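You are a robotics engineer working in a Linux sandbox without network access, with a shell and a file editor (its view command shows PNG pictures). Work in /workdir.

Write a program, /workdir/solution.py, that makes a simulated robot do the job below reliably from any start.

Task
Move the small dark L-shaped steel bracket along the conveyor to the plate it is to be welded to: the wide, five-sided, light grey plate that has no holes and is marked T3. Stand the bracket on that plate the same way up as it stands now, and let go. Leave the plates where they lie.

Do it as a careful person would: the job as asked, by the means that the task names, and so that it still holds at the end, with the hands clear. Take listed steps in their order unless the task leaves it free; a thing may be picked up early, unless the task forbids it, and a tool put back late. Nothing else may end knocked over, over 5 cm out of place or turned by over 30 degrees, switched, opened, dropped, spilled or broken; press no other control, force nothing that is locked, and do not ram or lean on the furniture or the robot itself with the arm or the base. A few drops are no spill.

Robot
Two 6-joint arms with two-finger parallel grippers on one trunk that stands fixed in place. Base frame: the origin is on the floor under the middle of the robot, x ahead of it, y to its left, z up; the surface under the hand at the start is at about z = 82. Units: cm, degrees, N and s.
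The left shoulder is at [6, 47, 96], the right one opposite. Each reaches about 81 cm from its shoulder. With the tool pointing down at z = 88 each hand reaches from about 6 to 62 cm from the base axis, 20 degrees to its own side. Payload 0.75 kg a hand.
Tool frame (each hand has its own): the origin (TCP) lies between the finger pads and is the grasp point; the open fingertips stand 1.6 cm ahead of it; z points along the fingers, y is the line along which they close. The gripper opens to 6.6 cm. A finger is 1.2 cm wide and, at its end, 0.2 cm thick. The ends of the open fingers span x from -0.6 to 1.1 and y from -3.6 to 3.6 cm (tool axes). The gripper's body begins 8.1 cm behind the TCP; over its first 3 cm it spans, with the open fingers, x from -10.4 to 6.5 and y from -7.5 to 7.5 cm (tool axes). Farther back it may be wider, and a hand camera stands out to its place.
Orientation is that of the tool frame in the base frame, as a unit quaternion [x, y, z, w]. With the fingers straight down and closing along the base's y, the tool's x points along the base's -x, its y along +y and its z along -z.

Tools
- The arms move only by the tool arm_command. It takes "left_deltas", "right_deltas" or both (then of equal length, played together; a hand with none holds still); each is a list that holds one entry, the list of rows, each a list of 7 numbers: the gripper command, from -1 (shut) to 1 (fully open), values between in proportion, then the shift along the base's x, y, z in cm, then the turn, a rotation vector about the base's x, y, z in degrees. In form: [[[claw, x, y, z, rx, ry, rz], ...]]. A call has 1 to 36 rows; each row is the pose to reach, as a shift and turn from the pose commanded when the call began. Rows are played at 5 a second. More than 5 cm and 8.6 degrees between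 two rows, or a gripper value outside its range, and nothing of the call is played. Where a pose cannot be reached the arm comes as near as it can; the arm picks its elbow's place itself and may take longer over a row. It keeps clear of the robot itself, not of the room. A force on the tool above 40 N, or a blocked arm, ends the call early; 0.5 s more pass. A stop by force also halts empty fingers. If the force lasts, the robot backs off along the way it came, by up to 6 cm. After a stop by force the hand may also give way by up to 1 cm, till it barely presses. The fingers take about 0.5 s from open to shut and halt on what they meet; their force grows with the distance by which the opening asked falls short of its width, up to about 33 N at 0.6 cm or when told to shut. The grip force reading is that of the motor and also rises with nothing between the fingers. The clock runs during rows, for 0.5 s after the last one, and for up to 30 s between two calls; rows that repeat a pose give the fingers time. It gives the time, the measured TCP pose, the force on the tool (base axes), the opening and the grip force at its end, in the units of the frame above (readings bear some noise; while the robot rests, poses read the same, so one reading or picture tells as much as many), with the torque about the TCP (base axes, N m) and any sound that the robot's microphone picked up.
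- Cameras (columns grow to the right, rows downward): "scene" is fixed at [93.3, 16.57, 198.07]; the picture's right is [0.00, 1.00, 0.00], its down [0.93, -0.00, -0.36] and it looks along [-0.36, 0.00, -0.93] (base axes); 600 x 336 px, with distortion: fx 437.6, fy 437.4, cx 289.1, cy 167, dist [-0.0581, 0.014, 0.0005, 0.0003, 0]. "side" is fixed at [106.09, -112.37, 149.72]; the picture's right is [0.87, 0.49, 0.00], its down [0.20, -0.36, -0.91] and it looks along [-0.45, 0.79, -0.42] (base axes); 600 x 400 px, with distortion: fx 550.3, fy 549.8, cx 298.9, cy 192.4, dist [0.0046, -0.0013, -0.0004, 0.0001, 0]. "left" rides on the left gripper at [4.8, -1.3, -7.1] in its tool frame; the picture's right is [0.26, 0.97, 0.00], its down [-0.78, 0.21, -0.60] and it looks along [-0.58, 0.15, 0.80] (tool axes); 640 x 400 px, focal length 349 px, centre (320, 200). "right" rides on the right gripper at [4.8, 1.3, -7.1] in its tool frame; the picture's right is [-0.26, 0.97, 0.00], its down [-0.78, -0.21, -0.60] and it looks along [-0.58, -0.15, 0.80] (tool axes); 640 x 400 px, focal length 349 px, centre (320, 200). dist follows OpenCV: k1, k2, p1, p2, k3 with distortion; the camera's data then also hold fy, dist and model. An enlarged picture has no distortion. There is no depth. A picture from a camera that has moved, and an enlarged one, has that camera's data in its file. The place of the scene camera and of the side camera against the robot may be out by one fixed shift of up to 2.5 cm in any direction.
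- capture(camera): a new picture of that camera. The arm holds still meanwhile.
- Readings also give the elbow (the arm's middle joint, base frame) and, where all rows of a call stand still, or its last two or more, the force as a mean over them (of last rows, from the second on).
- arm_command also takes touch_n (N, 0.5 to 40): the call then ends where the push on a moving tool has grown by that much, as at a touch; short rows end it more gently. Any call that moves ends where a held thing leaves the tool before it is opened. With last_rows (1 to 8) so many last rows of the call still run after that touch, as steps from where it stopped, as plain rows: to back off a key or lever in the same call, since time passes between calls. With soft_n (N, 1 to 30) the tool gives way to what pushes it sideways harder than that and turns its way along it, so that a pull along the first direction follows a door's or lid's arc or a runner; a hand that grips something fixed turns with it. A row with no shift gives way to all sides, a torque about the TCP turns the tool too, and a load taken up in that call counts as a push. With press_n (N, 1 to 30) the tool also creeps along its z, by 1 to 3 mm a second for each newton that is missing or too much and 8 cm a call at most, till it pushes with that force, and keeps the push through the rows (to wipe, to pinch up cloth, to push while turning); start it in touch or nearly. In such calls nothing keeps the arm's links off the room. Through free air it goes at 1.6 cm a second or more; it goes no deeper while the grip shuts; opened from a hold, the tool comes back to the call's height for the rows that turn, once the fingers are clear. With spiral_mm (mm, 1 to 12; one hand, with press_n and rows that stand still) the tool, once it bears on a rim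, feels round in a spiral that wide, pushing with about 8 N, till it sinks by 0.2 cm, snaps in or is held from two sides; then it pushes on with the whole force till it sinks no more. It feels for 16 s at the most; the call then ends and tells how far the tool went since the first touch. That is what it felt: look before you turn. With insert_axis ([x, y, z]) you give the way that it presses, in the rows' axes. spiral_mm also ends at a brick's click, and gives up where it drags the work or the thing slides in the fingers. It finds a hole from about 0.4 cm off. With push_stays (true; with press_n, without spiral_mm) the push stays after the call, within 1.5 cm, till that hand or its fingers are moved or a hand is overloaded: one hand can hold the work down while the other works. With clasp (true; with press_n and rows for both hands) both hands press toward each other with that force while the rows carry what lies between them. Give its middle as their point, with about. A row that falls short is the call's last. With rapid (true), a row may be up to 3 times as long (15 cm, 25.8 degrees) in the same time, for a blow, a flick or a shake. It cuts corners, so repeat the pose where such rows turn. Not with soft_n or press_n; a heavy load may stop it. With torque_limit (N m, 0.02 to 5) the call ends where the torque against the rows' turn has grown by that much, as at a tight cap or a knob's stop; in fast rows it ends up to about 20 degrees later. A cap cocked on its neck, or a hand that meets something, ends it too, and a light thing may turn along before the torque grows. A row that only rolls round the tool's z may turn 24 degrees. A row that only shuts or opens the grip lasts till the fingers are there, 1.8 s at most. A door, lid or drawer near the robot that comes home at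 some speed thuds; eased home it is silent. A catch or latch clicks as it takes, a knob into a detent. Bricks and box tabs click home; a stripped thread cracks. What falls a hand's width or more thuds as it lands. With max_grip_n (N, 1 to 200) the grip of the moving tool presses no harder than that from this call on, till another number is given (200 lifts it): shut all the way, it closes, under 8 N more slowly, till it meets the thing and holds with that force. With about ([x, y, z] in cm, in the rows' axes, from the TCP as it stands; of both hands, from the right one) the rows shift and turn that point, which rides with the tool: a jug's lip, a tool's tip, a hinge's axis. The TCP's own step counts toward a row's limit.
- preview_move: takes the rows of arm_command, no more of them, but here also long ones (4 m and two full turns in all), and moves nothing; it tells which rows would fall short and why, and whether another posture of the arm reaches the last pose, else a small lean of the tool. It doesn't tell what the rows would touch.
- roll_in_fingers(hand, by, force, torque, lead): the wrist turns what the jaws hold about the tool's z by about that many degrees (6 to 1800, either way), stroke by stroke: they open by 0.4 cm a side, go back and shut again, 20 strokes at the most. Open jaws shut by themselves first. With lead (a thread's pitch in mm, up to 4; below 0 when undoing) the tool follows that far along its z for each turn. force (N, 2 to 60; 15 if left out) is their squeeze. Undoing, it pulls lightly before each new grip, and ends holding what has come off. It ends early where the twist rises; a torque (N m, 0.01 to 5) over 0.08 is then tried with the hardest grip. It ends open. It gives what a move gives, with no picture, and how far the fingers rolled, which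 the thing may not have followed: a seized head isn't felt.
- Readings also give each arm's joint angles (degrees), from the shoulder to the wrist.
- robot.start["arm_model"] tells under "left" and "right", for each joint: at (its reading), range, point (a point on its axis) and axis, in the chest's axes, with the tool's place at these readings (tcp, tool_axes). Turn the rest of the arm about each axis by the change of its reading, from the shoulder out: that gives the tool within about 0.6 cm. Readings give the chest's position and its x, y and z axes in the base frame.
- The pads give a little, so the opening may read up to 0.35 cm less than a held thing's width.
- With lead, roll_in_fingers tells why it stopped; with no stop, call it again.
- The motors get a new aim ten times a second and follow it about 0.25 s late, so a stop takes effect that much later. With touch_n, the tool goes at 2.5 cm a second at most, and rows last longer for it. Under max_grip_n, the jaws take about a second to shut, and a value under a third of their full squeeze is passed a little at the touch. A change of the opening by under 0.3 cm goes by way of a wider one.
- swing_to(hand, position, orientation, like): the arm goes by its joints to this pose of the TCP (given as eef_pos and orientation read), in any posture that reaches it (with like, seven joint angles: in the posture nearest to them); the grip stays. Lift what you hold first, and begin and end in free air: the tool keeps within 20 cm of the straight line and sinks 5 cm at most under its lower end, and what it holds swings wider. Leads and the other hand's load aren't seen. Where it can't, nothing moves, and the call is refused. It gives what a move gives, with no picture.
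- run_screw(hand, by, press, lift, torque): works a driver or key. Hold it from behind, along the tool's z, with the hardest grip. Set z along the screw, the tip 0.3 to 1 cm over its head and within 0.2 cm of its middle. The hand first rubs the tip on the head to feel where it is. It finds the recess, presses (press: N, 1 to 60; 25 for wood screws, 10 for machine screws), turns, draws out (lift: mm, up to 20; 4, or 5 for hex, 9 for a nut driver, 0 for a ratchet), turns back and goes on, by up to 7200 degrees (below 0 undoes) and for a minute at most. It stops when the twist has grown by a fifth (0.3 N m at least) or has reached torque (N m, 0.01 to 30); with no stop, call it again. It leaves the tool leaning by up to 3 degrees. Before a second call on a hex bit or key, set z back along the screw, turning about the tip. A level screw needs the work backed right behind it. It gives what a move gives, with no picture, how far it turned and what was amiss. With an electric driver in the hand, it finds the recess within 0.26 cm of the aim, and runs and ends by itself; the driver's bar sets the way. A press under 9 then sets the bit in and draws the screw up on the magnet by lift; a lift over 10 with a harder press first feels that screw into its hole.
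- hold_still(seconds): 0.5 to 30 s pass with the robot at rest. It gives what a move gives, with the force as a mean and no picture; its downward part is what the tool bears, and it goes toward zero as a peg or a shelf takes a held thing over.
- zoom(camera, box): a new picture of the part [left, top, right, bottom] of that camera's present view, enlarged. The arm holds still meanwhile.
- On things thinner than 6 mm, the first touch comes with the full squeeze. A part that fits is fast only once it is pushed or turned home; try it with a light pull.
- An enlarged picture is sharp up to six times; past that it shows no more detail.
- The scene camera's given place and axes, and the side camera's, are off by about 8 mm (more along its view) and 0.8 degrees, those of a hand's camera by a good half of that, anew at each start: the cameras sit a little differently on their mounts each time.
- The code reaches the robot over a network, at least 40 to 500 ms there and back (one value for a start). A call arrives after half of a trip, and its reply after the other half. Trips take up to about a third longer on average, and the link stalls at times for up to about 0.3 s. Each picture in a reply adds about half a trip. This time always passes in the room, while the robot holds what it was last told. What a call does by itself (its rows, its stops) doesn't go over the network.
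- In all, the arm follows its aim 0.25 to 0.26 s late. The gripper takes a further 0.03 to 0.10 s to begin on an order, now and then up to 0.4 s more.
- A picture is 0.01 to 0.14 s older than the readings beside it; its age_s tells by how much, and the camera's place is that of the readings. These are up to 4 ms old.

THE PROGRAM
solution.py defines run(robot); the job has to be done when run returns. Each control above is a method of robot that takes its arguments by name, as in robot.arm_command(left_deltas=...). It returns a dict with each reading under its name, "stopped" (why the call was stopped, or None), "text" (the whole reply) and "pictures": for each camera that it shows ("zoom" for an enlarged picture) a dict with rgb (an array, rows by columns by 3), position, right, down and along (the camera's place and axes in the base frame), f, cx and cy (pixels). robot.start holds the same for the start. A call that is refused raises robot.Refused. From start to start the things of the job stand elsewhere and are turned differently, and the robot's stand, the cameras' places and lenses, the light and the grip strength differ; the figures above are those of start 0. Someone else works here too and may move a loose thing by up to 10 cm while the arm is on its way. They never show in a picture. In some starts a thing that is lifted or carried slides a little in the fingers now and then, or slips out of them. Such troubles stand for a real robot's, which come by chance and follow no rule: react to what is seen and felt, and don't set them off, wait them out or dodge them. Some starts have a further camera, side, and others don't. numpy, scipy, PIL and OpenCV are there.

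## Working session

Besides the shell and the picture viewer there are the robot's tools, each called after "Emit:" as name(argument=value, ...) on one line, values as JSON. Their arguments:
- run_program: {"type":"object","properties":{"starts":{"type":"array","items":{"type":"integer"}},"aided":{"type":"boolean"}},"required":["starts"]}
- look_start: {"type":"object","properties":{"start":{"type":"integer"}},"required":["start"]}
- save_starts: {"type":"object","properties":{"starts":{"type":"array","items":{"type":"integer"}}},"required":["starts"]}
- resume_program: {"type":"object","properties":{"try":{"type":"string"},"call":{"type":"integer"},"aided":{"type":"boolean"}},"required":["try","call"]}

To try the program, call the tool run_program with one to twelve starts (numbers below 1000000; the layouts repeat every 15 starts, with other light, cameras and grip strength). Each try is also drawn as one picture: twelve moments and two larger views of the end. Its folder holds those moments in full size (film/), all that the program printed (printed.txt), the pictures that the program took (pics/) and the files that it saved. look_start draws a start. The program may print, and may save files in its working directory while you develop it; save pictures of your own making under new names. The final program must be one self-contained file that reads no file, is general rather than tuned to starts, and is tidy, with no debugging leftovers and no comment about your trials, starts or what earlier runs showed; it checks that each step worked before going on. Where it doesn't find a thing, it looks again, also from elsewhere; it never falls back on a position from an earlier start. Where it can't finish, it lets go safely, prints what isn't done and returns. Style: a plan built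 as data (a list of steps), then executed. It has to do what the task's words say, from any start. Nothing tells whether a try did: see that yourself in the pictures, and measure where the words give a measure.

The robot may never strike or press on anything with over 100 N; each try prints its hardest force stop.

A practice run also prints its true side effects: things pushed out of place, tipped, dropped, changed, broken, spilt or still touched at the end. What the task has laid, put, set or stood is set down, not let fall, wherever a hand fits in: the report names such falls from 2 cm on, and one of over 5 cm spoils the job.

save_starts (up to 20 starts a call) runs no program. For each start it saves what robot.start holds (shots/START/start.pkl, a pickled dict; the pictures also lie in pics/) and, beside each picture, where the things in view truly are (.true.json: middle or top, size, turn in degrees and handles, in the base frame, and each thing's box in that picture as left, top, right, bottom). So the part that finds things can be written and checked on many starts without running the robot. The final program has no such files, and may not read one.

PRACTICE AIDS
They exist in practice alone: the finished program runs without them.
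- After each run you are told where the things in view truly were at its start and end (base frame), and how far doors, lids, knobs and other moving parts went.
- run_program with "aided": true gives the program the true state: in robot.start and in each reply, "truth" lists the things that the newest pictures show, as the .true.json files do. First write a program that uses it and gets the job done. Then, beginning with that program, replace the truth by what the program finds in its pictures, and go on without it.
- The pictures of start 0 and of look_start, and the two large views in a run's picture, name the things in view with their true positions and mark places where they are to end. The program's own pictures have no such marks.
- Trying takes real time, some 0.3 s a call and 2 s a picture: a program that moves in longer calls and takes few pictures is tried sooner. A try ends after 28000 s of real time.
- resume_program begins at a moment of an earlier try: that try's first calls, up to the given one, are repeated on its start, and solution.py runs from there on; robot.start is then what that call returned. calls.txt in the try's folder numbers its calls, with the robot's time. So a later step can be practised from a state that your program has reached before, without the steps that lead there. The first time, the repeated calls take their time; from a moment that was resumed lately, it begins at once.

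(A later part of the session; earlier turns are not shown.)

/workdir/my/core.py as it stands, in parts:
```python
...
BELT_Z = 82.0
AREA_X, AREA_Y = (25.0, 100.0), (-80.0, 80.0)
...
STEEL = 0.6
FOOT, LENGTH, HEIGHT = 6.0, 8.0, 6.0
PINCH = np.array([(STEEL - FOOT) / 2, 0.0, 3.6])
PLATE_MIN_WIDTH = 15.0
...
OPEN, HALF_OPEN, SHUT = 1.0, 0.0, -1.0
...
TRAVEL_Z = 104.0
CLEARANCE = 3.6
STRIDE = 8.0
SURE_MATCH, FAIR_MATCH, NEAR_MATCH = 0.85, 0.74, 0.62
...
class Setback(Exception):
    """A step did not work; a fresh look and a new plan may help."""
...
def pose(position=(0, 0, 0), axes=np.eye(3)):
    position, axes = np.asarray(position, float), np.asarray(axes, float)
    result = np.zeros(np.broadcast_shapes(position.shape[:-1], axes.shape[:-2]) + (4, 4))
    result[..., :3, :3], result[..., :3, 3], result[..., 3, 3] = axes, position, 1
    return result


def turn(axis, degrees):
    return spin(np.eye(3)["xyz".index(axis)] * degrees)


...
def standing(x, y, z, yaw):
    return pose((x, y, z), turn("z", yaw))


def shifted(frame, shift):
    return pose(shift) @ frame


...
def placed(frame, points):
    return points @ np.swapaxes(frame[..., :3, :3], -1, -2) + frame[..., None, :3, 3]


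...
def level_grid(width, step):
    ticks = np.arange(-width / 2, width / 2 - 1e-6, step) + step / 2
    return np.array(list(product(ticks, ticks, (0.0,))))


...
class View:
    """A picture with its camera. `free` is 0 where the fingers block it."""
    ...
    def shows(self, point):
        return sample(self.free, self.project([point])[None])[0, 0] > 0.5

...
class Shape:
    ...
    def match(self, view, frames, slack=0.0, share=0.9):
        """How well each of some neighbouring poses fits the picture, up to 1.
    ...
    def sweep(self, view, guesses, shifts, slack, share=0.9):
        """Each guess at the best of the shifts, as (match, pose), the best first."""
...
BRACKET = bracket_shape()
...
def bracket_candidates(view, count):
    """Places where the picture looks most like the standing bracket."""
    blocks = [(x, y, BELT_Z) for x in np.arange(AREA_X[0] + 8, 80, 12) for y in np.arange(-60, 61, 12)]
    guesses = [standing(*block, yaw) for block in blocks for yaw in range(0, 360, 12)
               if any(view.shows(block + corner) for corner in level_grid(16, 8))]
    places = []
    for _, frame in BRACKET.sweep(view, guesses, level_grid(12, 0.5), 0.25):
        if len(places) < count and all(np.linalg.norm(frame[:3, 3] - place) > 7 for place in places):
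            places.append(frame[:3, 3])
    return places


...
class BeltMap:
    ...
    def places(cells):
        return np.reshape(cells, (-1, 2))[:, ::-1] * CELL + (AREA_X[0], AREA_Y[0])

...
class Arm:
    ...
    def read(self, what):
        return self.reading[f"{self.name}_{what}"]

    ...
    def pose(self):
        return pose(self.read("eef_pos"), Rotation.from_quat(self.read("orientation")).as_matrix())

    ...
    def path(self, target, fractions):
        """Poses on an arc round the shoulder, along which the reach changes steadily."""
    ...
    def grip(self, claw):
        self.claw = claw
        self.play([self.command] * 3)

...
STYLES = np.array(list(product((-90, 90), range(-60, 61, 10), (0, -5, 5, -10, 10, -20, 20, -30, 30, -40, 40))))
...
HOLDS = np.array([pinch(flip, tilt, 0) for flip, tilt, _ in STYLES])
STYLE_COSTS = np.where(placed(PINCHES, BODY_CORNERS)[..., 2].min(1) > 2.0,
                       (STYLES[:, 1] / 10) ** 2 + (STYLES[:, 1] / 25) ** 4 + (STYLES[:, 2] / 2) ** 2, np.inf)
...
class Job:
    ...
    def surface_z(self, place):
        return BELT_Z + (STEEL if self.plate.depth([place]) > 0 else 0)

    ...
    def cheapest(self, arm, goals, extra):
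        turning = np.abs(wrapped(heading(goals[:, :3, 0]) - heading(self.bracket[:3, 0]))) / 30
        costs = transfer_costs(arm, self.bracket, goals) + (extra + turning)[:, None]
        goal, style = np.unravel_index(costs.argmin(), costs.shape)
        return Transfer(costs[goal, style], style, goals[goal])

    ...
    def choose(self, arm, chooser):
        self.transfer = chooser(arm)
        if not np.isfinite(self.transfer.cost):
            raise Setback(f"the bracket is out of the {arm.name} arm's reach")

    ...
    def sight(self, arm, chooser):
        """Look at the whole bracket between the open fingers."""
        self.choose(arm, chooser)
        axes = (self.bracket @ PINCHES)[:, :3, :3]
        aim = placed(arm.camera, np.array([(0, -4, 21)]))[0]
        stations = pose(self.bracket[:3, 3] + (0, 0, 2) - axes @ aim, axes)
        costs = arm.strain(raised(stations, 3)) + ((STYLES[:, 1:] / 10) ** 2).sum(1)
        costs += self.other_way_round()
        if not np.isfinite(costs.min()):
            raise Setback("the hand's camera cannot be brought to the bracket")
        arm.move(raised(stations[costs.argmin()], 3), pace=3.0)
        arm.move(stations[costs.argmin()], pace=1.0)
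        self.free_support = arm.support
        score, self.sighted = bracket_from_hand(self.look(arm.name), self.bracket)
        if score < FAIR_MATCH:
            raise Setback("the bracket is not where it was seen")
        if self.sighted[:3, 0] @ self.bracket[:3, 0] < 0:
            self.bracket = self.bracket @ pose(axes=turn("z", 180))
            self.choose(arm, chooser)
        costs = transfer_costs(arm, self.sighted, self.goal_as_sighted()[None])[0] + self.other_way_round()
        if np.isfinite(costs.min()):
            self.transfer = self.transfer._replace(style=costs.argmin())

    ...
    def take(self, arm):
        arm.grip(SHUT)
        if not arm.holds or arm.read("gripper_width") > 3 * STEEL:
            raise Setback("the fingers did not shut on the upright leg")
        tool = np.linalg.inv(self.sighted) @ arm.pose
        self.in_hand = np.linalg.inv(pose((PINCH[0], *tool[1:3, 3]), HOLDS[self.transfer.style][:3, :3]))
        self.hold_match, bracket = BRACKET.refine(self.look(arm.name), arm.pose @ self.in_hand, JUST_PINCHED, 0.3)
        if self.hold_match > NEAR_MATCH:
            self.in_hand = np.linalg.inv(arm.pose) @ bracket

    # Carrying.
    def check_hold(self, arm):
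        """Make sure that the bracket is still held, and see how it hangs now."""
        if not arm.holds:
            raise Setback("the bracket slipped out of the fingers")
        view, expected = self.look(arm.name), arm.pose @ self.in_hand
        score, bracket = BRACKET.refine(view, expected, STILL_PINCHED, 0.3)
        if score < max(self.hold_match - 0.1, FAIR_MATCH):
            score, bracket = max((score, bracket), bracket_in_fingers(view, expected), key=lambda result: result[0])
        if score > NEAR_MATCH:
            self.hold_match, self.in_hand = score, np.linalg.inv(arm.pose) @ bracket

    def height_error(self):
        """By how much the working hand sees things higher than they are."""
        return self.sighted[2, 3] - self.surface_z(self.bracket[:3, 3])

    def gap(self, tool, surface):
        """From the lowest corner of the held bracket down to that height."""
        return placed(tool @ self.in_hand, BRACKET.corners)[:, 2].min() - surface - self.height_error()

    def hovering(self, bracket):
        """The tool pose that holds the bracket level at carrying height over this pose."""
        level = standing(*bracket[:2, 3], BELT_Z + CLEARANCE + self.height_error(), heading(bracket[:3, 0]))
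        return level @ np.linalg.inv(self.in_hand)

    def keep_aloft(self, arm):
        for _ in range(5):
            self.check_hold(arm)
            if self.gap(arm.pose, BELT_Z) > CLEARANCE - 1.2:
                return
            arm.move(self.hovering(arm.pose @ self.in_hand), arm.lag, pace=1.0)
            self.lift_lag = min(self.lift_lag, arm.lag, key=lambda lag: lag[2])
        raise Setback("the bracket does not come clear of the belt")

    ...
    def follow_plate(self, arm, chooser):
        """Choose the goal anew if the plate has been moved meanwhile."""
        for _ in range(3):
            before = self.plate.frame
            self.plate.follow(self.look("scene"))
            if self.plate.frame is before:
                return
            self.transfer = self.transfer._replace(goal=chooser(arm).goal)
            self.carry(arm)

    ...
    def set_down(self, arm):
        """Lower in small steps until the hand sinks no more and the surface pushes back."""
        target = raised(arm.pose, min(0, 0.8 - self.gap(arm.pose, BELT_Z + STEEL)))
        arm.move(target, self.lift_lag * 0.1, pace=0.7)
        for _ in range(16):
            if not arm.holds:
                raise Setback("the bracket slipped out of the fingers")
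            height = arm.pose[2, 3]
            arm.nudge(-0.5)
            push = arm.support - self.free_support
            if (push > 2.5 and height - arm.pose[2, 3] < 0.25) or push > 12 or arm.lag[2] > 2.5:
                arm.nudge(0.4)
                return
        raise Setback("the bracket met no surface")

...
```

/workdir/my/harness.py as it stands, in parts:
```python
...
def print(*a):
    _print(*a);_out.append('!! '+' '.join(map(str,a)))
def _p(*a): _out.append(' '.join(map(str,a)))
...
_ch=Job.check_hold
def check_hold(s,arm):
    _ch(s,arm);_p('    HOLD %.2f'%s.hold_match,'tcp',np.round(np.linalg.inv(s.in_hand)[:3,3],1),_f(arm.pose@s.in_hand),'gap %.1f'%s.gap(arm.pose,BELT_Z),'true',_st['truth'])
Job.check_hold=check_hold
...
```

```bash
cd /workdir && sed -n '/^grip it/,/^set the/p' runs/008_start17/out.txt | cut -c1-120; echo ======; sed -n '/^grip it/,/^set the\|^move the/p' runs/008_start21/out.txt | cut -c1-120 | head -60; echo ======; sed -n '/^grip it/,/^set the\|^move the/p' runs/007_start4/out.txt | cut -c1-120 | sed -n 16,42p
```

```text
grip it
r t=50 n=3 [49.3 -4. 86.] lag=[-0.2 -0.3 -0.2] Fz=3.0 w=0.54 r=54.0 F=15
lift it
r t=53 n=7 [48.6 -4.4 86.5] lag=[-0.7 -0.5 -3.2] Fz=-10.2 w=0.54 r=54.4 F=13
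r t=54 n=6 [49.5 -4.2 88.8] lag=[-0.5 -0.6 -4.] Fz=-12.5 w=0.54 r=54.7 F=14
r t=56 n=4 [49.6 -4.6 89.7] lag=[-0.2 -0.5 -3.7] Fz=-11.8 w=0.54 r=54.7 F=23
HOLD 0.90 tcp [-2.7 -0.2 3.6] [52.2 -4.1 89.1] y8 t0 gap 3.9 true ([51.6, -4.2, 89.0], 8.0, 4)
carry it
r t=58 n=7 [53.3 -9.1 89.6] lag=[-0.5 -0.3 -3.5] Fz=-8.9 w=0.54 r=52.1 F=30
HOLD 0.93 tcp [-2.7 -0.2 3.6] [56. -9.3 89.] y-10 t1 gap 3.8 true ([55.1, -9.5, 89.1], -10.0, 4)
r t=60 n=7 [56.8 -14.6 89.4] lag=[-0.5 0.1 -3.6] Fz=-9.6 w=0.54 r=49.7 F=28
HOLD 0.95 tcp [-2.7 -0.2 3.7] [59.3 -15.8 88.8] y-30 t1 gap 3.5 true ([58.2, -15.8, 89.3], -31.0, 4)
r t=62 n=7 [59.2 -22.2 89.9] lag=[-0.6 -0.1 -3.1] Fz=-9.3 w=0.54 r=47.3 F=26
HOLD 0.90 tcp [-2.7 -0.2 3.8] [61. -24.1 89.1] y-50 t0 gap 3.9 true ([59.9, -23.7, 90.1], -49.0, 4)
see that the plate has not moved
set the bracket down
======
grip it
l t=35 n=3 [57.1 25.7 85.4] lag=[-0.4 0.4 -0.1] Fz=1.6 w=0.59 r=49.0 F=13
lift it
l t=38 n=7 [56.4 26. 86.7] lag=[-0.7 0.3 -2.3] Fz=-6.3 w=0.59 r=49.4 F=4
l t=40 n=5 [57. 25.9 88.] lag=[-0.9 0.5 -3.3] Fz=-12.7 w=0.59 r=49.8 F=13
bracket_in_fingers 0.91 [57.5 28.3 86.1] y60 t8 true ([58.3, 28.6, 86.3], 60.0, 1)
HOLD 0.91 tcp [-2. -0.8 5.1] [57.5 28.3 86.1] y60 t8 gap 0.7 true ([58.3, 28.6, 86.3], 60.0, 1)
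l t=42 n=5 [57.8 26. 92.2] lag=[-0.6 0.2 -1.7] Fz=-8.5 w=0.59 r=52.2 F=16
HOLD 0.89 tcp [-2. -0.8 5.3] [58.2 28.1 90.] y59 t2 gap 4.8 true ([58.9, 28.5, 90.3], 60.0, 7)
carry it
l t=45 n=8 [54.9 18.9 91.8] lag=[-0.3 0.5 -0.8] Fz=-5.8 w=0.59 r=53.5 F=19
HOLD 0.95 tcp [-2. -0.7 5.3] [55.8 20.8 89.5] y44 t1 gap 4.5 true ([56.5, 20.9, 89.9], 46.0, 7)
l t=48 n=8 [50.8 12. 91.4] lag=[0. 0. 0.] Fz=-2.4 w=0.00 r=54.5 F=5 stopped in row 8 (left hand): the held thing left th
!! Setback: could not carry it: stopped in row 8 (left hand): the held thing left the tool; the commanded pose is now th
l t=50 n=3 [50.8 12. 91.4] lag=[0. -0. 0.] Fz=-1.0 w=6.59 r=54.5 F=5
l t=52 n=6 [50.7 12.6 94.2] lag=[-0.1 -0.1 -1.8] Fz=-8.7 w=6.59 r=55.5 F=8
move the hands clear
grip it
l t=90 n=3 [49.1 11.7 85.7] lag=[-0.2 0. 0.7] Fz=2.2 w=0.57 r=49.1 F=11
lift it
l t=93 n=7 [48.6 12.2 86.7] lag=[-0.5 0.5 -2.6] Fz=-14.2 w=0.57 r=49.7 F=14
l t=95 n=5 [49.1 11.5 89.3] lag=[-0.5 0.3 -2.6] Fz=-13.6 w=0.57 r=50.1 F=14
HOLD 0.96 tcp [-2.5 -0.1 3.7] [50.6 13.5 88.6] y49 t1 gap 3.6 true ([51.0, 13.8, 88.6], 49.0, 1)
carry it
l t=98 n=9 [44.2 6.2 89.8] lag=[-0.1 0.5 0.] Fz=-5.0 w=0.57 r=50.9 F=22
HOLD 0.94 tcp [-2.5 -0.1 3.7] [46.4 7.3 89.1] y25 t0 gap 4.1 true ([46.7, 7.4, 89.2], 24.0, 1)
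l t=101 n=8 [38.4 1.4 89.3] lag=[0.1 0.4 0.] Fz=-4.9 w=0.57 r=51.6 F=23
bracket_in_fingers 0.83 [40.9 1.4 88.5] y-1 t0 true ([41.2, 1.5, 88.7], -1.0, 2)
HOLD 0.83 tcp [-2.5 0. 3.8] [40.9 1.4 88.5] y-1 t0 gap 3.5 true ([41.2, 1.5, 88.7], -1.0, 2)
see that the plate has not moved
set the bracket down
grip it
r t=155 n=3 [39. 2.1 86.8] lag=[-0.1 -0.3 -0.] Fz=4.0 w=0.58 r=50.9 F=5
lift it
r t=158 n=7 [38.6 1.5 87.7] lag=[-0.4 -0.6 -2.7] Fz=-10.7 w=0.58 r=51.7 F=12
r t=159 n=5 [39.4 2.1 89.9] lag=[-0.1 -0.5 -3.2] Fz=-7.5 w=0.58 r=51.7 F=25
HOLD 0.86 tcp [-2.8 0.1 3.8] [42.1 1.8 89.] y-4 t3 gap 2.9 true ([42.0, 1.5, 88.0], -1.0, 0)
carry it
r t=162 n=7 [44.9 -3. 90.4] lag=[-0.3 -0.3 -3.1] Fz=-8.4 w=0.58 r=51.2 F=24
HOLD 0.94 tcp [-2.8 0.1 3.8] [47.5 -3.8 89.5] y-16 t1 gap 3.6 true ([47.4, -4.1, 88.7], -12.0, 2)
r t=165 n=8 [49.7 -9.2 90.4] lag=[-0.4 -0.2 -3.1] Fz=-7.2 w=0.58 r=49.9 F=24
HOLD 0.96 tcp [-2.8 0.1 3.7] [52.2 -10.5 89.6] y-28 t1 gap 3.7 true ([52.0, -10.7, 88.7], -24.0, 2)
r t=168 n=8 [53.7 -16.1 90.4] lag=[-0.4 -0.1 -2.9] Fz=-7.4 w=0.58 r=48.4 F=24
HOLD 0.97 tcp [-2.8 0.2 3.8] [55.8 -18. 89.5] y-40 t1 gap 3.6 true ([55.6, -18.0, 88.8], -36.0, 2)
see that the plate has not moved
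set the bracket down
======
see that the plate has not moved
set the bracket down
grip it
r t=99 n=3 [41.8 -5.2 85.1] lag=[-0.1 -0. 0.3] Fz=4.1 w=0.58 r=51.0 F=9
lift it
r t=102 n=7 [41.1 -5.9 86.] lag=[-0.7 -0.6 -2.7] Fz=-12.4 w=0.58 r=51.7 F=14
r t=104 n=5 [42. -5.3 88.2] lag=[-0.5 -0.7 -3.2] Fz=-11.1 w=0.58 r=51.8 F=15
bracket_in_fingers 0.80 [45.3 -5.1 87.4] y-1 t3 true ([44.8, -5.3, 88.1], -2.0, 1)
HOLD 0.80 tcp [-3.3 -0.3 3.8] [45.3 -5.1 87.5] y-1 t5 gap 2.8 true ([44.8, -5.3, 88.1], -2.0, 1)
carry it
r t=107 n=7 [46.6 -10.1 89.2] lag=[-0.3 -0.2 -2.8] Fz=-7.0 w=0.58 r=50.3 F=25
HOLD 0.96 tcp [-3.3 -0.3 3.8] [49.9 -10.5 88.3] y-14 t1 gap 3.9 true ([49.6, -10.7, 89.0], -15.0, 6)
r t=110 n=7 [50.5 -15.6 90.1] lag=[-0.3 0. -1.5] Fz=-1.0 w=0.00 r=49.2 F=21
!! Setback: could not carry it: the bracket slipped out of the fingers
r t=111 n=3 [50.5 -15.7 90.1] lag=[-0.2 -0.1 -1.5] Fz=-3.1 w=6.56 r=49.3 F=15
r t=113 n=7 [49.9 -16.6 95.5] lag=[-0.3 0.1 -2.] Fz=-9.2 w=6.56 r=50.2 F=10
move the hands clear
grip it
r t=146 n=3 [51. -15.2 85.4] lag=[-0.1 0. 0.4] Fz=7.0 w=0.58 r=50.1 F=11
lift it
r t=149 n=7 [50.2 -15.7 86.1] lag=[-0.9 -0.5 -2.9] Fz=-13.0 w=0.58 r=50.7 F=13
r t=151 n=6 [51.3 -15.2 89.5] lag=[-0.5 -0.5 -2.4] Fz=-8.2 w=0.55 r=51.1 F=4
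bracket_in_fingers 0.98 [54. -17.3 85.7] y-25 t5 true ([53.8, -16.9, 85.6], -26.0, 0)
HOLD 0.98 tcp [-3.1 0.5 6.9] [54. -17.3 85.7] y-25 t5 gap 0.8 true ([53.8, -16.9, 85.6], -26.0, 0)
r t=153 n=5 [51.5 -15.6 91.3] lag=[-0.5 -0.3 -3.3] Fz=-14.1 w=0.55 r=51.2 F=14
HOLD 0.98 tcp [-3.1 0.5 6.9] [54.1 -17.3 87.3] y-25 t1 gap 2.7 true ([54.0, -16.9, 87.4], -26.0, 5)
carry it
```

```bash
cd /workdir && egrep 'bracket_from|!!|STYLE' runs/008_start18/out.txt | cut -c1-110 | sed -n 6,26p; egrep 'afar' runs/008_start16/out.txt runs/008_start22/out.txt | cut -c25-130
```

```text
bracket_from_near 0.81 [42.2 19.3 84.8] y22 t1 true ([42.3, 19.4, 85.0], 23.0, 0)
bracket_from_near 0.83 [42.2 19.4 84.9] y22 t1 true ([42.3, 19.4, 85.0], 23.0, 0)
!! Setback: could not carry it: stopped in row 6 (left hand): the held thing left the tool; the commanded pose
bracket_from_afar 0.72 [46. 10.4 84.5] y16 t1 true ([44.5, 12.4, 85.0], 17.0, 0)
bracket_from_afar 0.94 [46.1 10.4 84.8] y16 t1 true ([44.5, 12.4, 85.0], 17.0, 0)
bracket_from_hand 0.93 [44.4 12.6 84.9] y15 t2 true ([44.5, 12.4, 85.0], 17.0, 0)
STYLE [-90 -30 0]
bracket_from_near 0.92 [44.3 12.4 84.6] y16 t1 true ([44.5, 12.4, 85.0], 17.0, 0)
bracket_from_near 0.39 [43.1 14.2 84.8] y21 t3 true ([46.3, 6.1, 85.0], 17.0, 0)
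!! Setback: could not straddle its upright leg: the bracket is no longer under the hand
bracket_from_afar 0.80 [47.8 4.2 84.7] y16 t1 true ([46.3, 6.1, 85.0], 17.0, 0)
bracket_from_afar 0.96 [47.7 4.3 84.5] y17 t1 true ([46.3, 6.1, 85.0], 17.0, 0)
bracket_from_hand 0.88 [46.3 6.1 84.6] y16 t1 true ([46.3, 6.1, 85.0], 17.0, 0)
STYLE [-90 -30 0]
bracket_from_near 0.74 [46.1 6. 84.7] y16 t1 true ([46.3, 6.1, 85.0], 17.0, 0)
bracket_from_near 0.82 [46.2 6. 84.7] y16 t1 true ([46.3, 6.1, 85.0], 17.0, 0)
bracket_from_near 0.77 [46.2 6.1 84.8] y16 t1 true ([46.3, 6.1, 85.0], 17.0, 0)
bracket_from_near 0.80 [46.3 6. 84.8] y16 t1 true ([46.3, 6.1, 85.0], 17.0, 0)
bracket_from_afar 0.95 [48.1 0. 84.6] y1 t1 true ([46.7, 1.9, 85.0], 1.0, 0)
bracket_from_hand 0.91 [46.7 2.2 84.9] y3 t1 true ([46.7, 1.9, 85.0], 1.0, 0)
STYLE [90 40 -5]
:bracket_from_afar 0.69 [74.6 22.1 85.2] y180 t1 true ([39.3, 20.7, 85.0], 70.0, 0)
:bracket_from_afar 0.67 [74.6 10.6 85.] y178 t1 true ([39.3, 20.7, 85.0], 70.0, 0)
:bracket_from_afar 0.74 [73.3 59.9 84.9] y89 t3 true ([39.3, 20.7, 85.0], 70.0, 0)
:bracket_from_afar 0.95 [41.4 21.1 84.6] y70 t1 true ([39.3, 20.7, 85.0], 70.0, 0)
:bracket_from_afar 0.97 [44. -0.4 84.8] y-4 t1 true ([42.1, -0.8, 85.0], -3.0, 0)
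:bracket_from_afar 0.98 [57.4 -24.1 85.5] y-49 t1 true ([55.6, -24.5, 85.6], -49.0, 0)
:bracket_from_afar 0.64 [47.9 -57.8 85.] y-144 t3 true ([39.5, 20.9, 85.0], -159.0, 0)
:bracket_from_afar 0.51 [29. 3.8 84.7] y1 t2 true ([39.5, 20.9, 85.0], -159.0, 0)
:bracket_from_afar 0.37 [28. 36.4 85.1] y-1 t1 true ([39.5, 20.9, 85.0], -159.0, 0)
:bracket_from_afar 0.44 [76.9 12.7 84.9] y0 t1 true ([39.5, 20.9, 85.0], -159.0, 0)
:bracket_from_afar 0.51 [76.5 63.9 84.9] y2 t2 true ([39.5, 20.9, 85.0], -159.0, 0)
:bracket_from_afar 0.44 [64.9 54.3 85.1] y89 t1 true ([39.5, 20.9, 85.0], -159.0, 0)
:bracket_from_afar 0.45 [77. 0.8 85.] y0 t0 true ([39.5, 20.9, 85.0], -159.0, 0)
:bracket_from_afar 0.37 [28.5 46.4 85.3] y1 t2 true ([39.5, 20.9, 85.0], -159.0, 0)
:bracket_from_afar 0.41 [28.9 23.8 84.8] y0 t1 true ([39.5, 20.9, 85.0], -159.0, 0)
:bracket_from_afar 0.37 [27.9 51.6 85.] y0 t2 true ([39.5, 20.9, 85.0], -159.0, 0)
:bracket_from_afar 0.96 [40.3 21.2 84.8] y-159 t1 true ([39.5, 20.9, 85.0], -159.0, 0)
:bracket_from_afar 0.94 [46. 19.9 84.9] y-157 t1 true ([46.0, 20.0, 85.0], -157.0, 0)
:bracket_from_afar 0.94 [42.4 6. 84.6] y-28 t1 true ([42.2, 5.9, 85.0], -29.0, 0)
:bracket_from_afar 0.98 [56.8 -28.6 85.6] y-50 t1 true ([56.2, -28.9, 85.6], -51.0, 0)
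```

```bash
cd /workdir && nproc && export OMP_NUM_THREADS=1 OPENBLAS_NUM_THREADS=1 && cat > my/mkds.py <<'E'
import pickle,glob,sys,numpy as np
D=[]
for d in sorted(sum([glob.glob('runs/%s_start*'%a) for a in sys.argv[1:]],[])):
    start,log=pickle.load(open(d+'/calls.pkl','rb'));last=None
    for st,n,k,r in log:
        if n=='capture' and st=='find the bracket' and k['camera']=='scene':
            t=[t for t in r.get('truth',[]) if t['name']=='angle cleat']
            if t and t[0]['centre']!=last:
                last=t[0]['centre'];D.append((d[5:],r['pictures']['scene'],t[0]))
pickle.dump(D,open('my/ds.pkl','wb'));print(len(D))
E
python3 my/mkds.py 006 007 008
cat > my/rank.py <<'E'
import pickle,sys,time,numpy as np
sys.path.insert(0,'my')
from core import *
import multiprocessing as mp
cv2.setNumThreads(0)
D=pickle.load(open('my/ds.pkl','rb'))
def f(i):
    n,p,t=D[i];t0=time.time();c=bracket_candidates(View(p),25)
    r=[k for k,x in enumerate(c) if np.linalg.norm(x[:2]-t['centre'][:2])<5.5]
    return n,r[0] if r else 99,time.time()-t0
if __name__=='__main__':
    R=mp.Pool().map(f,range(len(D)))
    print([(n,r) for n,r,_ in R if r],np.mean([t for *_,t in R]))
E
time python3 my/rank.py
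```

```text
2
97
[('006_start10', 1), ('006_start7', 3), ('006_start7', 2), ('007_start1', 3), ('007_start10', 1), ('007_start13', 2), ('008_start16', 3), ('008_start21', 2), ('008_start21', 6), ('008_start22', 15), ('008_start22', 4)] 1.6384297130034142
real	1m24.662s
user	2m37.261s
sys	0m0.685s
```

```bash
cd /workdir && export OMP_NUM_THREADS=1 OPENBLAS_NUM_THREADS=1 && cat > my/rank2.py <<'E'
import pickle,sys,time,numpy as np
sys.path.insert(0,'my')
from core import *
import multiprocessing as mp
cv2.setNumThreads(0)
D=pickle.load(open('my/ds.pkl','rb'))
def cands(view,count=40):
    blocks = [(x, y, BELT_Z) for x in np.arange(AREA_X[0] + 8, 80, 12) for y in np.arange(-60, 61, 12)]
    guesses = [standing(*block, yaw) for block in blocks for yaw in range(0, 360, 12)
               if any(view.shows(block + corner) for corner in level_grid(16, 8))]
    out=[]
    for s, frame in BRACKET.sweep(view, guesses, level_grid(12, 0.5), 0.25):
        if len(out) < count and all(np.linalg.norm(frame[:3, 3] - f[:3,3]) > 7 for _,f in out): out.append((s,frame))
    return out
def f(i):
    n,p,t=D[i];v=View(p);c=cands(v)
    ok=np.array([np.linalg.norm(x[:2,3]-t['centre'][:2])<5.5 for _,x in c])
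    s0=np.array([s for s,_ in c])
    ring=np.array([turn('z',a)@(r,0,0) for a in range(0,360,3) for r in (8,)])
    rs=[BRACKET.match(v,pose(x[:3,3]+ring,x[:3,:3]),0.25) for _,x in c]
    s1=s0-np.array([r.max() for r in rs])
    s2=s0-0.6*np.array([r.max() for r in rs])
    s3=s0-np.array([((r[:60]+r[60:])/2).max() for r in rs])
    s4=np.array([BRACKET.sweep(v,[x@pose(axes=turn('z',a)) for a in(-4,0,4)],level_grid(1.2,.2),0)[0][0] for _,x in c])
    s5=s4-np.array([r.max() for r in rs])
    return n,[int(np.flatnonzero(ok[np.argsort(-s)])[0]) if ok.any() else 99 for s in(s0,s1,s2,s3,s4,s5)]
if __name__=='__main__':
    R=mp.Pool().map(f,range(len(D)))
    for n,r in R:
        if any(r):print(n,r)
E
time python3 my/rank2.py
```

```text
006_start10 [1, 0, 0, 0, 0, 0]
006_start3 [0, 1, 1, 1, 0, 1]
006_start3 [0, 1, 0, 0, 0, 1]
006_start7 [3, 0, 0, 0, 0, 0]
006_start7 [2, 1, 0, 0, 0, 0]
007_start1 [3, 0, 0, 0, 2, 0]
007_start1 [0, 1, 0, 0, 0, 0]
007_start10 [1, 0, 0, 0, 0, 0]
007_start11 [0, 1, 1, 0, 0, 1]
007_start13 [2, 0, 0, 0, 0, 0]
007_start4 [0, 2, 1, 2, 0, 1]
007_start5 [0, 1, 0, 0, 0, 0]
007_start5 [0, 1, 0, 1, 0, 0]
007_start5 [0, 1, 1, 1, 0, 1]
007_start8 [0, 4, 0, 0, 0, 1]
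008_start11 [0, 1, 0, 0, 0, 0]
008_start15 [0, 3, 1, 3, 0, 2]
008_start16 [3, 0, 0, 0, 3, 0]
008_start18 [0, 1, 0, 0, 0, 1]
008_start21 [2, 0, 0, 0, 2, 0]
008_start21 [6, 1, 1, 0, 2, 1]
008_start22 [15, 2, 3, 3, 10, 2]
008_start22 [4, 0, 1, 1, 1, 0]
008_start22 [0, 2, 1, 1, 0, 1]
008_start25 [0, 2, 1, 2, 0, 1]
008_start9 [0, 22, 4, 3, 0, 16]
008_start9 [0, 1, 0, 0, 0, 0]
real	1m18.281s
user	2m24.870s
sys	0m0.676s
```

```bash
cd /workdir && export OMP_NUM_THREADS=1 OPENBLAS_NUM_THREADS=1 && grep -A1 -h 'see that the plate' runs/00[678]*/out.txt | sort | uniq -c | head; python3 - <<'E'
s=open('my/core.py').read()
def rep(a,b,n=1):
    global s
    assert s.count(a)==n,(a,s.count(a))
    s=s.replace(a,b)
rep('''    """Places where the picture looks most like the standing bracket."""
''','''    """Places where the picture looks most like the standing bracket. A place counts
    for less if it also fits some way to both sides, as along a rail or a slot."""
''')
rep('''    places = []
    for _, frame in BRACKET.sweep(view, guesses, level_grid(12, 0.5), 0.25):
        if len(places) < count and all(np.linalg.norm(frame[:3, 3] - place) > 7 for place in places):
            places.append(frame[:3, 3])
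    return places
''','''    ring = np.array([turn("z", bearing)[:, 0] * LENGTH for bearing in range(0, 360, 3)])
    found = []
    for score, frame in BRACKET.sweep(view, guesses, level_grid(12, 0.5), 0.25):
        if len(found) < 4 * count and all(np.linalg.norm(frame[:3, 3] - place) > 7 for _, place in found):
            beside = BRACKET.match(view, shifted(frame, ring), 0.25).reshape(2, -1).mean(0).max()
            found.append((score - 0.7 * beside, frame[:3, 3]))
    return [place for _, place in sorted(found, key=lambda item: -item[0])[:count]]
''')
rep("CLEARANCE = 3.6\nSTRIDE = 8.0","CLEARANCE = 2.8\nSTRIDE = 7.0")
rep("0.0, 3.6])","0.0, 3.4])")
rep("[..., 2].min(1) > 2.0,","[..., 2].min(1) > 1.8,")
rep('''        arm.grip(SHUT)
        if not arm.holds or arm.read("gripper_width") > 3 * STEEL:
            raise Setback("the fingers did not shut on the upright leg")
        tool = np.linalg.inv(self.sighted) @ arm.pose
        self.in_hand = np.linalg.inv(pose((PINCH[0], *tool[1:3, 3]), HOLDS[self.transfer.style][:3, :3]))
''','''        tool = np.linalg.inv(self.sighted) @ arm.pose
        self.in_hand = np.linalg.inv(pose((PINCH[0], *tool[1:3, 3]), HOLDS[self.transfer.style][:3, :3]))
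        arm.grip(SHUT)
        if not arm.holds or arm.read("gripper_width") > 3 * STEEL:
            raise Setback("the fingers did not shut on the upright leg")
''')
rep('''            self.hold_match, self.in_hand = score, np.linalg.inv(arm.pose) @ bracket
''','''            self.hold_match, self.in_hand = score, np.linalg.inv(arm.pose) @ bracket
        if score > SURE_MATCH and np.linalg.inv(self.in_hand)[2, 3] > HEIGHT - 0.8:
            raise Setback("the bracket has slid to the fingertips")
''')
rep('''    def gap(self, tool, surface):
        """From the lowest corner of the held bracket down to that height."""
        return placed(tool @ self.in_hand, BRACKET.corners)[:, 2].min() - surface - self.height_error()
''','''    def gap(self, tool):
        """From the lowest corner of the held bracket down to the height of its goal."""
        return placed(tool @ self.in_hand, BRACKET.corners)[:, 2].min() - self.goal_z()
''')
rep('''    def height_error(self):
        """By how much the working hand sees things higher than they are."""
        return self.sighted[2, 3] - self.surface_z(self.bracket[:3, 3])
''','''    def goal_z(self):
        """The height of the goal, with the error with which the working hand sees heights."""
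        return self.transfer.goal[2, 3] + self.sighted[2, 3] - self.surface_z(self.bracket[:3, 3])
''')
rep("BELT_Z + CLEARANCE + self.height_error()","self.goal_z() + CLEARANCE")
rep("self.gap(arm.pose, BELT_Z) > CLEARANCE - 1.2","self.gap(arm.pose) > CLEARANCE - 1")
rep("0.8 - self.gap(arm.pose, BELT_Z + STEEL)","1 - self.gap(arm.pose)")
rep('''        goal, style = np.unravel_index''','''        if arm.holds:
            costs[:, np.arange(len(STYLES)) != self.transfer.style] = np.inf
        goal, style = np.unravel_index''')
rep('''            self.transfer = self.transfer._replace(goal=chooser(arm).goal)
''','''            self.choose(arm, chooser)
''')
open('my/core.py','w').write(s)
h=open('my/harness.py').read()
h=h.replace("s.gap(arm.pose,BELT_Z)","s.gap(arm.pose)").replace("    _ch(s,arm);_p(","    try:_ch(s,arm)\n    finally:_p(")
open('my/harness.py','w').write(h)
E
python3 my/rank.py; cat my/core.py my/harness.py > solution.py
```

```text
     50 --
     51 see that the plate has not moved
     51 set the bracket down
[('007_start4', 1), ('007_start5', 1), ('007_start5', 1), ('008_start15', 2), ('008_start22', 3), ('008_start22', 1), ('008_start22', 1), ('008_start25', 1)] 1.7021877102016174
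```

Emit:
run_program(starts=[21,4,23,24,26,27,28,29,30,31,32,33], aided=true)

```text
start 21: the program ran to its end; ended at 167 s after 104 calls; force stops 0; side effects: none; picture: runs/009_start21/film.png
truly, at the start (base frame, cm): angle cleat middle [58.7, 28.4, 85.0], turned 59.0 degrees; corner tab plate middle [59.7, -20.5, 82.3], turned -49.0 degrees
truly, at the end (base frame, cm): angle cleat middle [55.7, -18.2, 85.6], turned -35.0 degrees; corner tab plate middle [59.7, -20.5, 82.3], turned -49.0 degrees; narrow bright flat bar middle [57.4, -66.4, 82.3], turned 126.0 degrees
Setback: could not straddle its upright leg: the bracket is no longer under the hand
Done: the bracket stands on the plate and the hands are clear.

start 4: the program ran to its end; ended at 205 s after 120 calls; force stops 0; side effects: none; picture: runs/009_start4/film.png
truly, at the start (base frame, cm): angle cleat middle [36.8, 21.1, 85.0], turned -56.0 degrees; corner tab plate middle [59.7, -25.5, 82.3], turned -49.0 degrees
truly, at the end (base frame, cm): angle cleat middle [55.8, -24.1, 85.6], turned -42.0 degrees; corner tab plate middle [59.7, -25.5, 82.3], turned -49.0 degrees; narrow bright flat bar middle [57.4, -71.4, 82.3], turned 126.0 degrees
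Setback: could not look at the bracket from the right hand: the bracket is not where it was seen
Setback: could not lift it: the bracket slipped out of the fingers
Done: the bracket stands on the plate and the hands are clear.

start 23: the program ran to its end; ended at 235 s after 155 calls; force stops 0; side effects: none; picture: runs/009_start23/film.png
truly, at the start (base frame, cm): angle cleat middle [45.2, 33.6, 85.0], turned 38.0 degrees; corner tab plate middle [59.7, -25.5, 82.3], turned -49.0 degrees
truly, at the end (base frame, cm): angle cleat middle [56.1, -23.7, 85.6], turned -45.0 degrees; corner tab plate middle [59.7, -25.5, 82.3], turned -49.0 degrees; narrow bright flat bar middle [57.4, -71.4, 82.3], turned 126.0 degrees
Setback: could not carry it: the bracket has slid to the fingertips
Setback: could not lift it: the bracket has slid to the fingertips
Done: the bracket stands on the plate and the hands are clear.

start 24: the program ran to its end; ended at 166 s after 89 calls; force stops 0; side effects: none; picture: runs/009_start24/film.png
truly, at the start (base frame, cm): angle cleat middle [36.9, 14.3, 85.0], turned -49.0 degrees; corner tab plate middle [59.7, -30.5, 82.3], turned -49.0 degrees
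truly, at the end (base frame, cm): angle cleat middle [56.3, -28.9, 85.6], turned -49.0 degrees; corner tab plate middle [59.7, -30.5, 82.3], turned -49.0 degrees; narrow bright flat bar middle [57.4, -76.4, 82.3], turned 126.0 degrees
Done: the bracket stands on the plate and the hands are clear.

start 26: the program ran to its end; ended at 276 s after 153 calls; force stops 0; side effects: none; picture: runs/009_start26/film.png
truly, at the start (base frame, cm): angle cleat middle [51.6, 22.0, 85.0], turned -35.0 degrees; corner tab plate middle [59.7, -20.5, 82.3], turned -49.0 degrees
truly, at the end (base frame, cm): angle cleat middle [56.1, -18.2, 85.6], turned -34.0 degrees; corner tab plate middle [59.7, -20.5, 82.3], turned -49.0 degrees; narrow bright flat bar middle [57.4, -66.4, 82.3], turned 126.0 degrees
Setback: could not lift it: the bracket has slid to the fingertips
Setback: could not carry it: the bracket has slid to the fingertips
Done: the bracket stands on the plate and the hands are clear.

start 27: the program ran to its end; ended at 155 s after 92 calls; force stops 0; side effects: none; picture: runs/009_start27/film.png
truly, at the start (base frame, cm): angle cleat middle [48.0, 33.0, 85.0], turned -41.0 degrees; corner tab plate middle [59.7, -25.5, 82.3], turned -49.0 degrees
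truly, at the end (base frame, cm): angle cleat middle [55.7, -24.6, 85.6], turned -36.0 degrees; corner tab plate middle [59.7, -25.5, 82.3], turned -49.0 degrees; narrow bright flat bar middle [57.4, -71.4, 82.3], turned 126.0 degrees
Done: the bracket stands on the plate and the hands are clear.

start 28: the program ran to its end; ended at 132 s after 90 calls; force stops 0; side effects: none; picture: runs/009_start28/film.png
truly, at the start (base frame, cm): angle cleat middle [35.4, 26.9, 85.0], turned -113.0 degrees; corner tab plate middle [59.7, -25.5, 82.3], turned -49.0 degrees
truly, at the end (base frame, cm): angle cleat middle [62.5, -26.7, 85.6], turned -52.0 degrees; corner tab plate middle [59.7, -25.5, 82.3], turned -49.0 degrees; narrow bright flat bar middle [57.4, -71.4, 82.3], turned 126.0 degrees
Not done: the bracket does not stand on the plate as asked (the bracket has tipped onto its other leg).

start 29: the program ran to its end; ended at 135 s after 86 calls; force stops 0; side effects: none; picture: runs/009_start29/film.png
truly, at the start (base frame, cm): angle cleat middle [39.5, 16.8, 85.0], turned -46.0 degrees; corner tab plate middle [59.7, -20.5, 82.3], turned -49.0 degrees
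truly, at the end (base frame, cm): angle cleat middle [54.9, -17.5, 85.6], turned -36.0 degrees; corner tab plate middle [59.7, -20.5, 82.3], turned -49.0 degrees; narrow bright flat bar middle [57.4, -66.4, 82.3], turned 126.0 degrees
Done: the bracket stands on the plate and the hands are clear.

start 30: the program ran to its end; ended at 128 s after 88 calls; force stops 0; side effects: none; picture: runs/009_start30/film.png
truly, at the start (base frame, cm): angle cleat middle [56.0, 7.6, 85.0], turned 38.0 degrees; corner tab plate middle [59.7, -25.5, 82.3], turned -49.0 degrees
truly, at the end (base frame, cm): angle cleat middle [56.2, -23.4, 85.6], turned -44.0 degrees; corner tab plate middle [59.7, -25.5, 82.3], turned -49.0 degrees; narrow bright flat bar middle [57.4, -71.4, 82.3], turned 126.0 degrees
Done: the bracket stands on the plate and the hands are clear.

start 31: the program ran to its end; ended at 193 s after 126 calls; force stops 0; side effects: none; picture: runs/009_start31/film.png
truly, at the start (base frame, cm): angle cleat middle [39.3, 20.7, 85.0], turned 70.0 degrees; corner tab plate middle [59.7, -25.5, 82.3], turned -49.0 degrees
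truly, at the end (base frame, cm): angle cleat middle [55.8, -23.9, 85.6], turned -38.0 degrees; corner tab plate middle [59.7, -25.5, 82.3], turned -49.0 degrees; narrow bright flat bar middle [57.4, -71.4, 82.3], turned 126.0 degrees
Setback: could not check that the bracket stands on the plate: the bracket does not stand wholly on the plate
Done: the bracket stands on the plate and the hands are clear.

start 32: the program ran to its end; ended at 123 s after 87 calls; force stops 0; side effects: none; picture: runs/009_start32/film.png
truly, at the start (base frame, cm): angle cleat middle [55.2, 4.4, 85.0], turned 8.0 degrees; corner tab plate middle [64.7, -25.5, 82.3], turned -49.0 degrees
truly, at the end (base frame, cm): angle cleat middle [61.4, -23.3, 85.6], turned -49.0 degrees; corner tab plate middle [64.7, -25.5, 82.3], turned -49.0 degrees; narrow bright flat bar middle [62.4, -71.4, 82.3], turned 126.0 degrees
Done: the bracket stands on the plate and the hands are clear.

start 33: the program ran to its end; ended at 145 s after 97 calls; force stops 0; side effects: none; picture: runs/009_start33/film.png
truly, at the start (base frame, cm): angle cleat middle [42.3, 19.4, 85.0], turned 23.0 degrees; corner tab plate middle [64.7, -25.5, 82.3], turned -49.0 degrees
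truly, at the end (base frame, cm): angle cleat middle [60.6, -24.9, 85.6], turned -52.0 degrees; corner tab plate middle [64.7, -25.5, 82.3], turned -49.0 degrees; narrow bright flat bar middle [62.4, -71.4, 82.3], turned 126.0 degrees
Setback: could not straddle its upright leg: the bracket is no longer under the hand
Done: the bracket stands on the plate and the hands are clear.
```

```bash
cd /workdir && tail -42 runs/009_start28/out.txt | cut -c1-125; echo =====; awk '/^see that the plate/{n++} n==2' runs/009_start31/out.txt | head -36 | cut -c1-125
```

```text
r t=88 n=4 [46.4 0.5 85.6] lag=[-0.4 -0.5 -0.2] Fz=2.7 w=6.60 r=53.5 F=22
bracket_from_near 0.87 [49.2 -0.2 85.4] y-18 t2 true ([48.5, -0.3, 85.0], -18.0, 0)
grip it
r t=90 n=3 [46.5 0.7 85.6] lag=[-0.4 -0.4 -0.2] Fz=3.8 w=0.57 r=53.5 F=13
lift it
r t=92 n=6 [45.9 0.1 85.8] lag=[-0.6 -0.6 -2.7] Fz=-8.6 w=0.57 r=53.7 F=10
r t=94 n=5 [46.6 0.3 86.8] lag=[-0.5 -0.9 -4.3] Fz=-13.2 w=0.57 r=54.2 F=14
HOLD 0.86 tcp [-2.6 0.1 2.9] [49. -0.6 86.9] y-18 t2 gap 0.7 true ([49.0, -0.8, 86.1], -19.0, 1)
r t=96 n=4 [46.5 0.7 88.6] lag=[-0.7 -0.5 -4.5] Fz=-14.2 w=0.57 r=54.4 F=15
HOLD 0.76 tcp [-2.6 0.2 2.9] [48.8 -0.3 88.7] y-18 t1 gap 2.6 true ([48.8, -0.5, 87.8], -19.0, 2)
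carry it
r t=98 n=6 [50.6 -3.6 89.4] lag=[-0.5 -0.2 -3.8] Fz=-8.3 w=0.57 r=53.7 F=31
HOLD 0.76 tcp [-2.5 0.2 2.7] [52.8 -4.9 89.6] y-24 t3 gap 3.3 true ([52.8, -5.0, 88.6], -25.0, 3)
r t=100 n=6 [54. -8.7 88.5] lag=[-0.6 -0.4 -3.8] Fz=-8.2 w=0.57 r=53.2 F=26
bracket_in_fingers 0.75 [55.9 -10.2 88.9] y-30 t2 true ([56.0, -10.3, 87.8], -32.0, 1)
HOLD 0.75 tcp [-2.4 0.3 2.5] [55.9 -10.2 88.9] y-30 t2 gap 2.7 true ([56.0, -10.3, 87.8], -32.0, 1)
r t=102 n=6 [56.9 -13.5 88.5] lag=[-0.7 -0.1 -3.6] Fz=-8.1 w=0.57 r=52.9 F=28
HOLD 0.83 tcp [-2.5 0.3 2.7] [58.7 -15.3 88.9] y-37 t2 gap 2.8 true ([58.7, -15.4, 87.9], -39.0, 2)
r t=105 n=6 [59.5 -19.4 88.6] lag=[-0.6 -0.3 -3.5] Fz=-7.6 w=0.57 r=52.3 F=29
HOLD 0.79 tcp [-2.5 0.2 2.8] [61.1 -21.3 88.9] y-43 t0 gap 2.9 true ([61.1, -21.4, 87.9], -45.0, 1)
r t=107 n=6 [61.2 -24.7 88.5] lag=[-0.6 -0.1 -3.5] Fz=-7.6 w=0.57 r=51.3 F=27
HOLD 0.82 tcp [-2.5 0.2 2.8] [62.6 -26.8 88.7] y-50 t0 gap 2.7 true ([62.5, -26.9, 87.8], -52.0, 1)
see that the plate has not moved
set the bracket down
r t=110 n=7 [61. -24.7 87.] lag=[-0.3 0. -0.3] Fz=2.6 w=0.57 r=51.1 F=3
r t=112 n=4 [60.9 -24.8 86.5] lag=[-0.4 -0.1 -0.2] Fz=3.2 w=0.57 r=50.9 F=5
r t=113 n=4 [61. -24.7 86.4] lag=[-0.3 -0.1 0.1] Fz=5.4 w=0.57 r=50.8 F=8
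r t=114 n=4 [61.1 -24.7 86.3] lag=[-0.2 -0. 0.5] Fz=8.4 w=0.57 r=50.8 F=9
r t=116 n=4 [61.2 -24.6 86.3] lag=[-0. 0. 1.] Fz=11.5 w=0.57 r=50.7 F=12
r t=118 n=4 [61.2 -24.6 86.3] lag=[-0. 0. 0.6] Fz=6.5 w=0.57 r=50.7 F=9
let go
RELEASE true ([62.5, -26.7, 85.6], -52.0, 0) goal [57.4 -25.4 85.6] y-50 t0
r t=120 n=3 [61.2 -24.7 86.3] lag=[-0.1 0. 0.6] Fz=-1.5 w=3.29 r=50.7 F=8
r t=122 n=10 [58.8 -26.6 93.] lag=[-0.5 -0.2 -2.4] Fz=-8.2 w=6.60 r=50.5 F=9
move the hands clear
r t=124 n=8 [54.7 -27.8 100.2] lag=[-0.4 -0.1 -1.8] Fz=-4.6 w=6.60 r=50.1 F=10
r t=129 n=18 [30.2 -55.1 106.] lag=[0.3 -0.1 0.] Fz=3.4 w=6.60 r=39.6 F=12
find the plate
find the bracket
bracket_from_afar 0.47 [60.6 -23.7 85.4] y129 t2 true ([62.5, -26.7, 85.6], -52.0, 0)
bracket_from_afar 0.93 [64. -27.8 85.4] y-52 t1 true ([62.5, -26.7, 85.6], -52.0, 0)
!! Not done: the bracket does not stand on the plate as asked (the bracket has tipped onto its other leg).
=====
see that the plate has not moved
set the bracket down
r t=112 n=7 [59.6 -21.2 87.3] lag=[-0.5 -0.1 -0.4] Fz=2.6 w=0.56 r=51.9 F=5
r t=114 n=4 [59.6 -21.2 86.8] lag=[-0.5 -0.1 -0.4] Fz=2.6 w=0.56 r=51.8 F=5
r t=115 n=4 [59.6 -21.2 86.3] lag=[-0.5 -0.1 -0.4] Fz=3.3 w=0.56 r=51.7 F=7
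r t=117 n=4 [59.8 -21.2 86.2] lag=[-0.3 -0.1 0.] Fz=4.6 w=0.56 r=51.7 F=7
r t=118 n=4 [59.8 -21.1 86.1] lag=[-0.3 -0. 0.4] Fz=6.8 w=0.56 r=51.7 F=9
r t=120 n=4 [59.9 -21.1 86.1] lag=[-0.2 -0. 0.9] Fz=10.4 w=0.56 r=51.7 F=11
r t=121 n=4 [59.9 -21.1 86.1] lag=[-0.2 -0. 0.5] Fz=6.8 w=0.56 r=51.7 F=10
let go
RELEASE true ([62.0, -22.9, 85.6], -39.0, 0) goal [55.9 -23.6 85.6] y-40 t0
r t=124 n=3 [59.9 -21.1 86.1] lag=[-0.2 -0. 0.5] Fz=-0.3 w=3.27 r=51.7 F=3
r t=127 n=10 [58.1 -23.4 93.] lag=[-0.5 -0.2 -2.5] Fz=-8.8 w=6.58 r=51.8 F=9
move the hands clear
r t=129 n=8 [54.3 -24.8 100.2] lag=[0. -0.1 -1.8] Fz=-2.6 w=6.58 r=51.4 F=12
r t=134 n=19 [30.4 -55.1 106.1] lag=[0.4 -0. 0.1] Fz=3.5 w=6.58 r=39.7 F=12
find the plate
find the bracket
bracket_from_afar 0.50 [57.9 -18.8 85.6] y141 t1 true ([62.0, -22.9, 85.6], -39.0, 0)
bracket_from_afar 0.93 [62.2 -22.3 85.3] y-38 t1 true ([62.0, -22.9, 85.6], -39.0, 0)
move the hands clear
check that the bracket stands on the plate
!! Setback: could not check that the bracket stands on the plate: the bracket does not stand wholly on the plate
move the hands clear
find the plate
find the bracket
bracket_from_afar 0.93 [62.2 -22.3 85.4] y-38 t1 true ([62.0, -22.9, 85.6], -39.0, 0)
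move the hands clear
look at the bracket from the right hand
CHOICE 17.1 [90 30 0] [55.9 -23.6 85.6] y-40 t0
r t=144 n=19 [55.1 -27.8 96.9] lag=[-0.5 -0.4 -0.2] Fz=-2.7 w=6.58 r=50.5 F=19
r t=146 n=6 [55.6 -27.6 94.5] lag=[-0.1 -0.2 0.4] Fz=6.3 w=6.58 r=49.7 F=7
bracket_from_hand 0.81 [62.5 -23. 85.9] y-40 t2 true ([62.0, -22.9, 85.6], -39.0, 0)
straddle its upright leg
STYLE [90 30 0]
r t=148 n=6 [54.3 -28.4 91.] lag=[-0.3 -0. -1.5] Fz=-2.4 w=6.58 r=45.3 F=19
```

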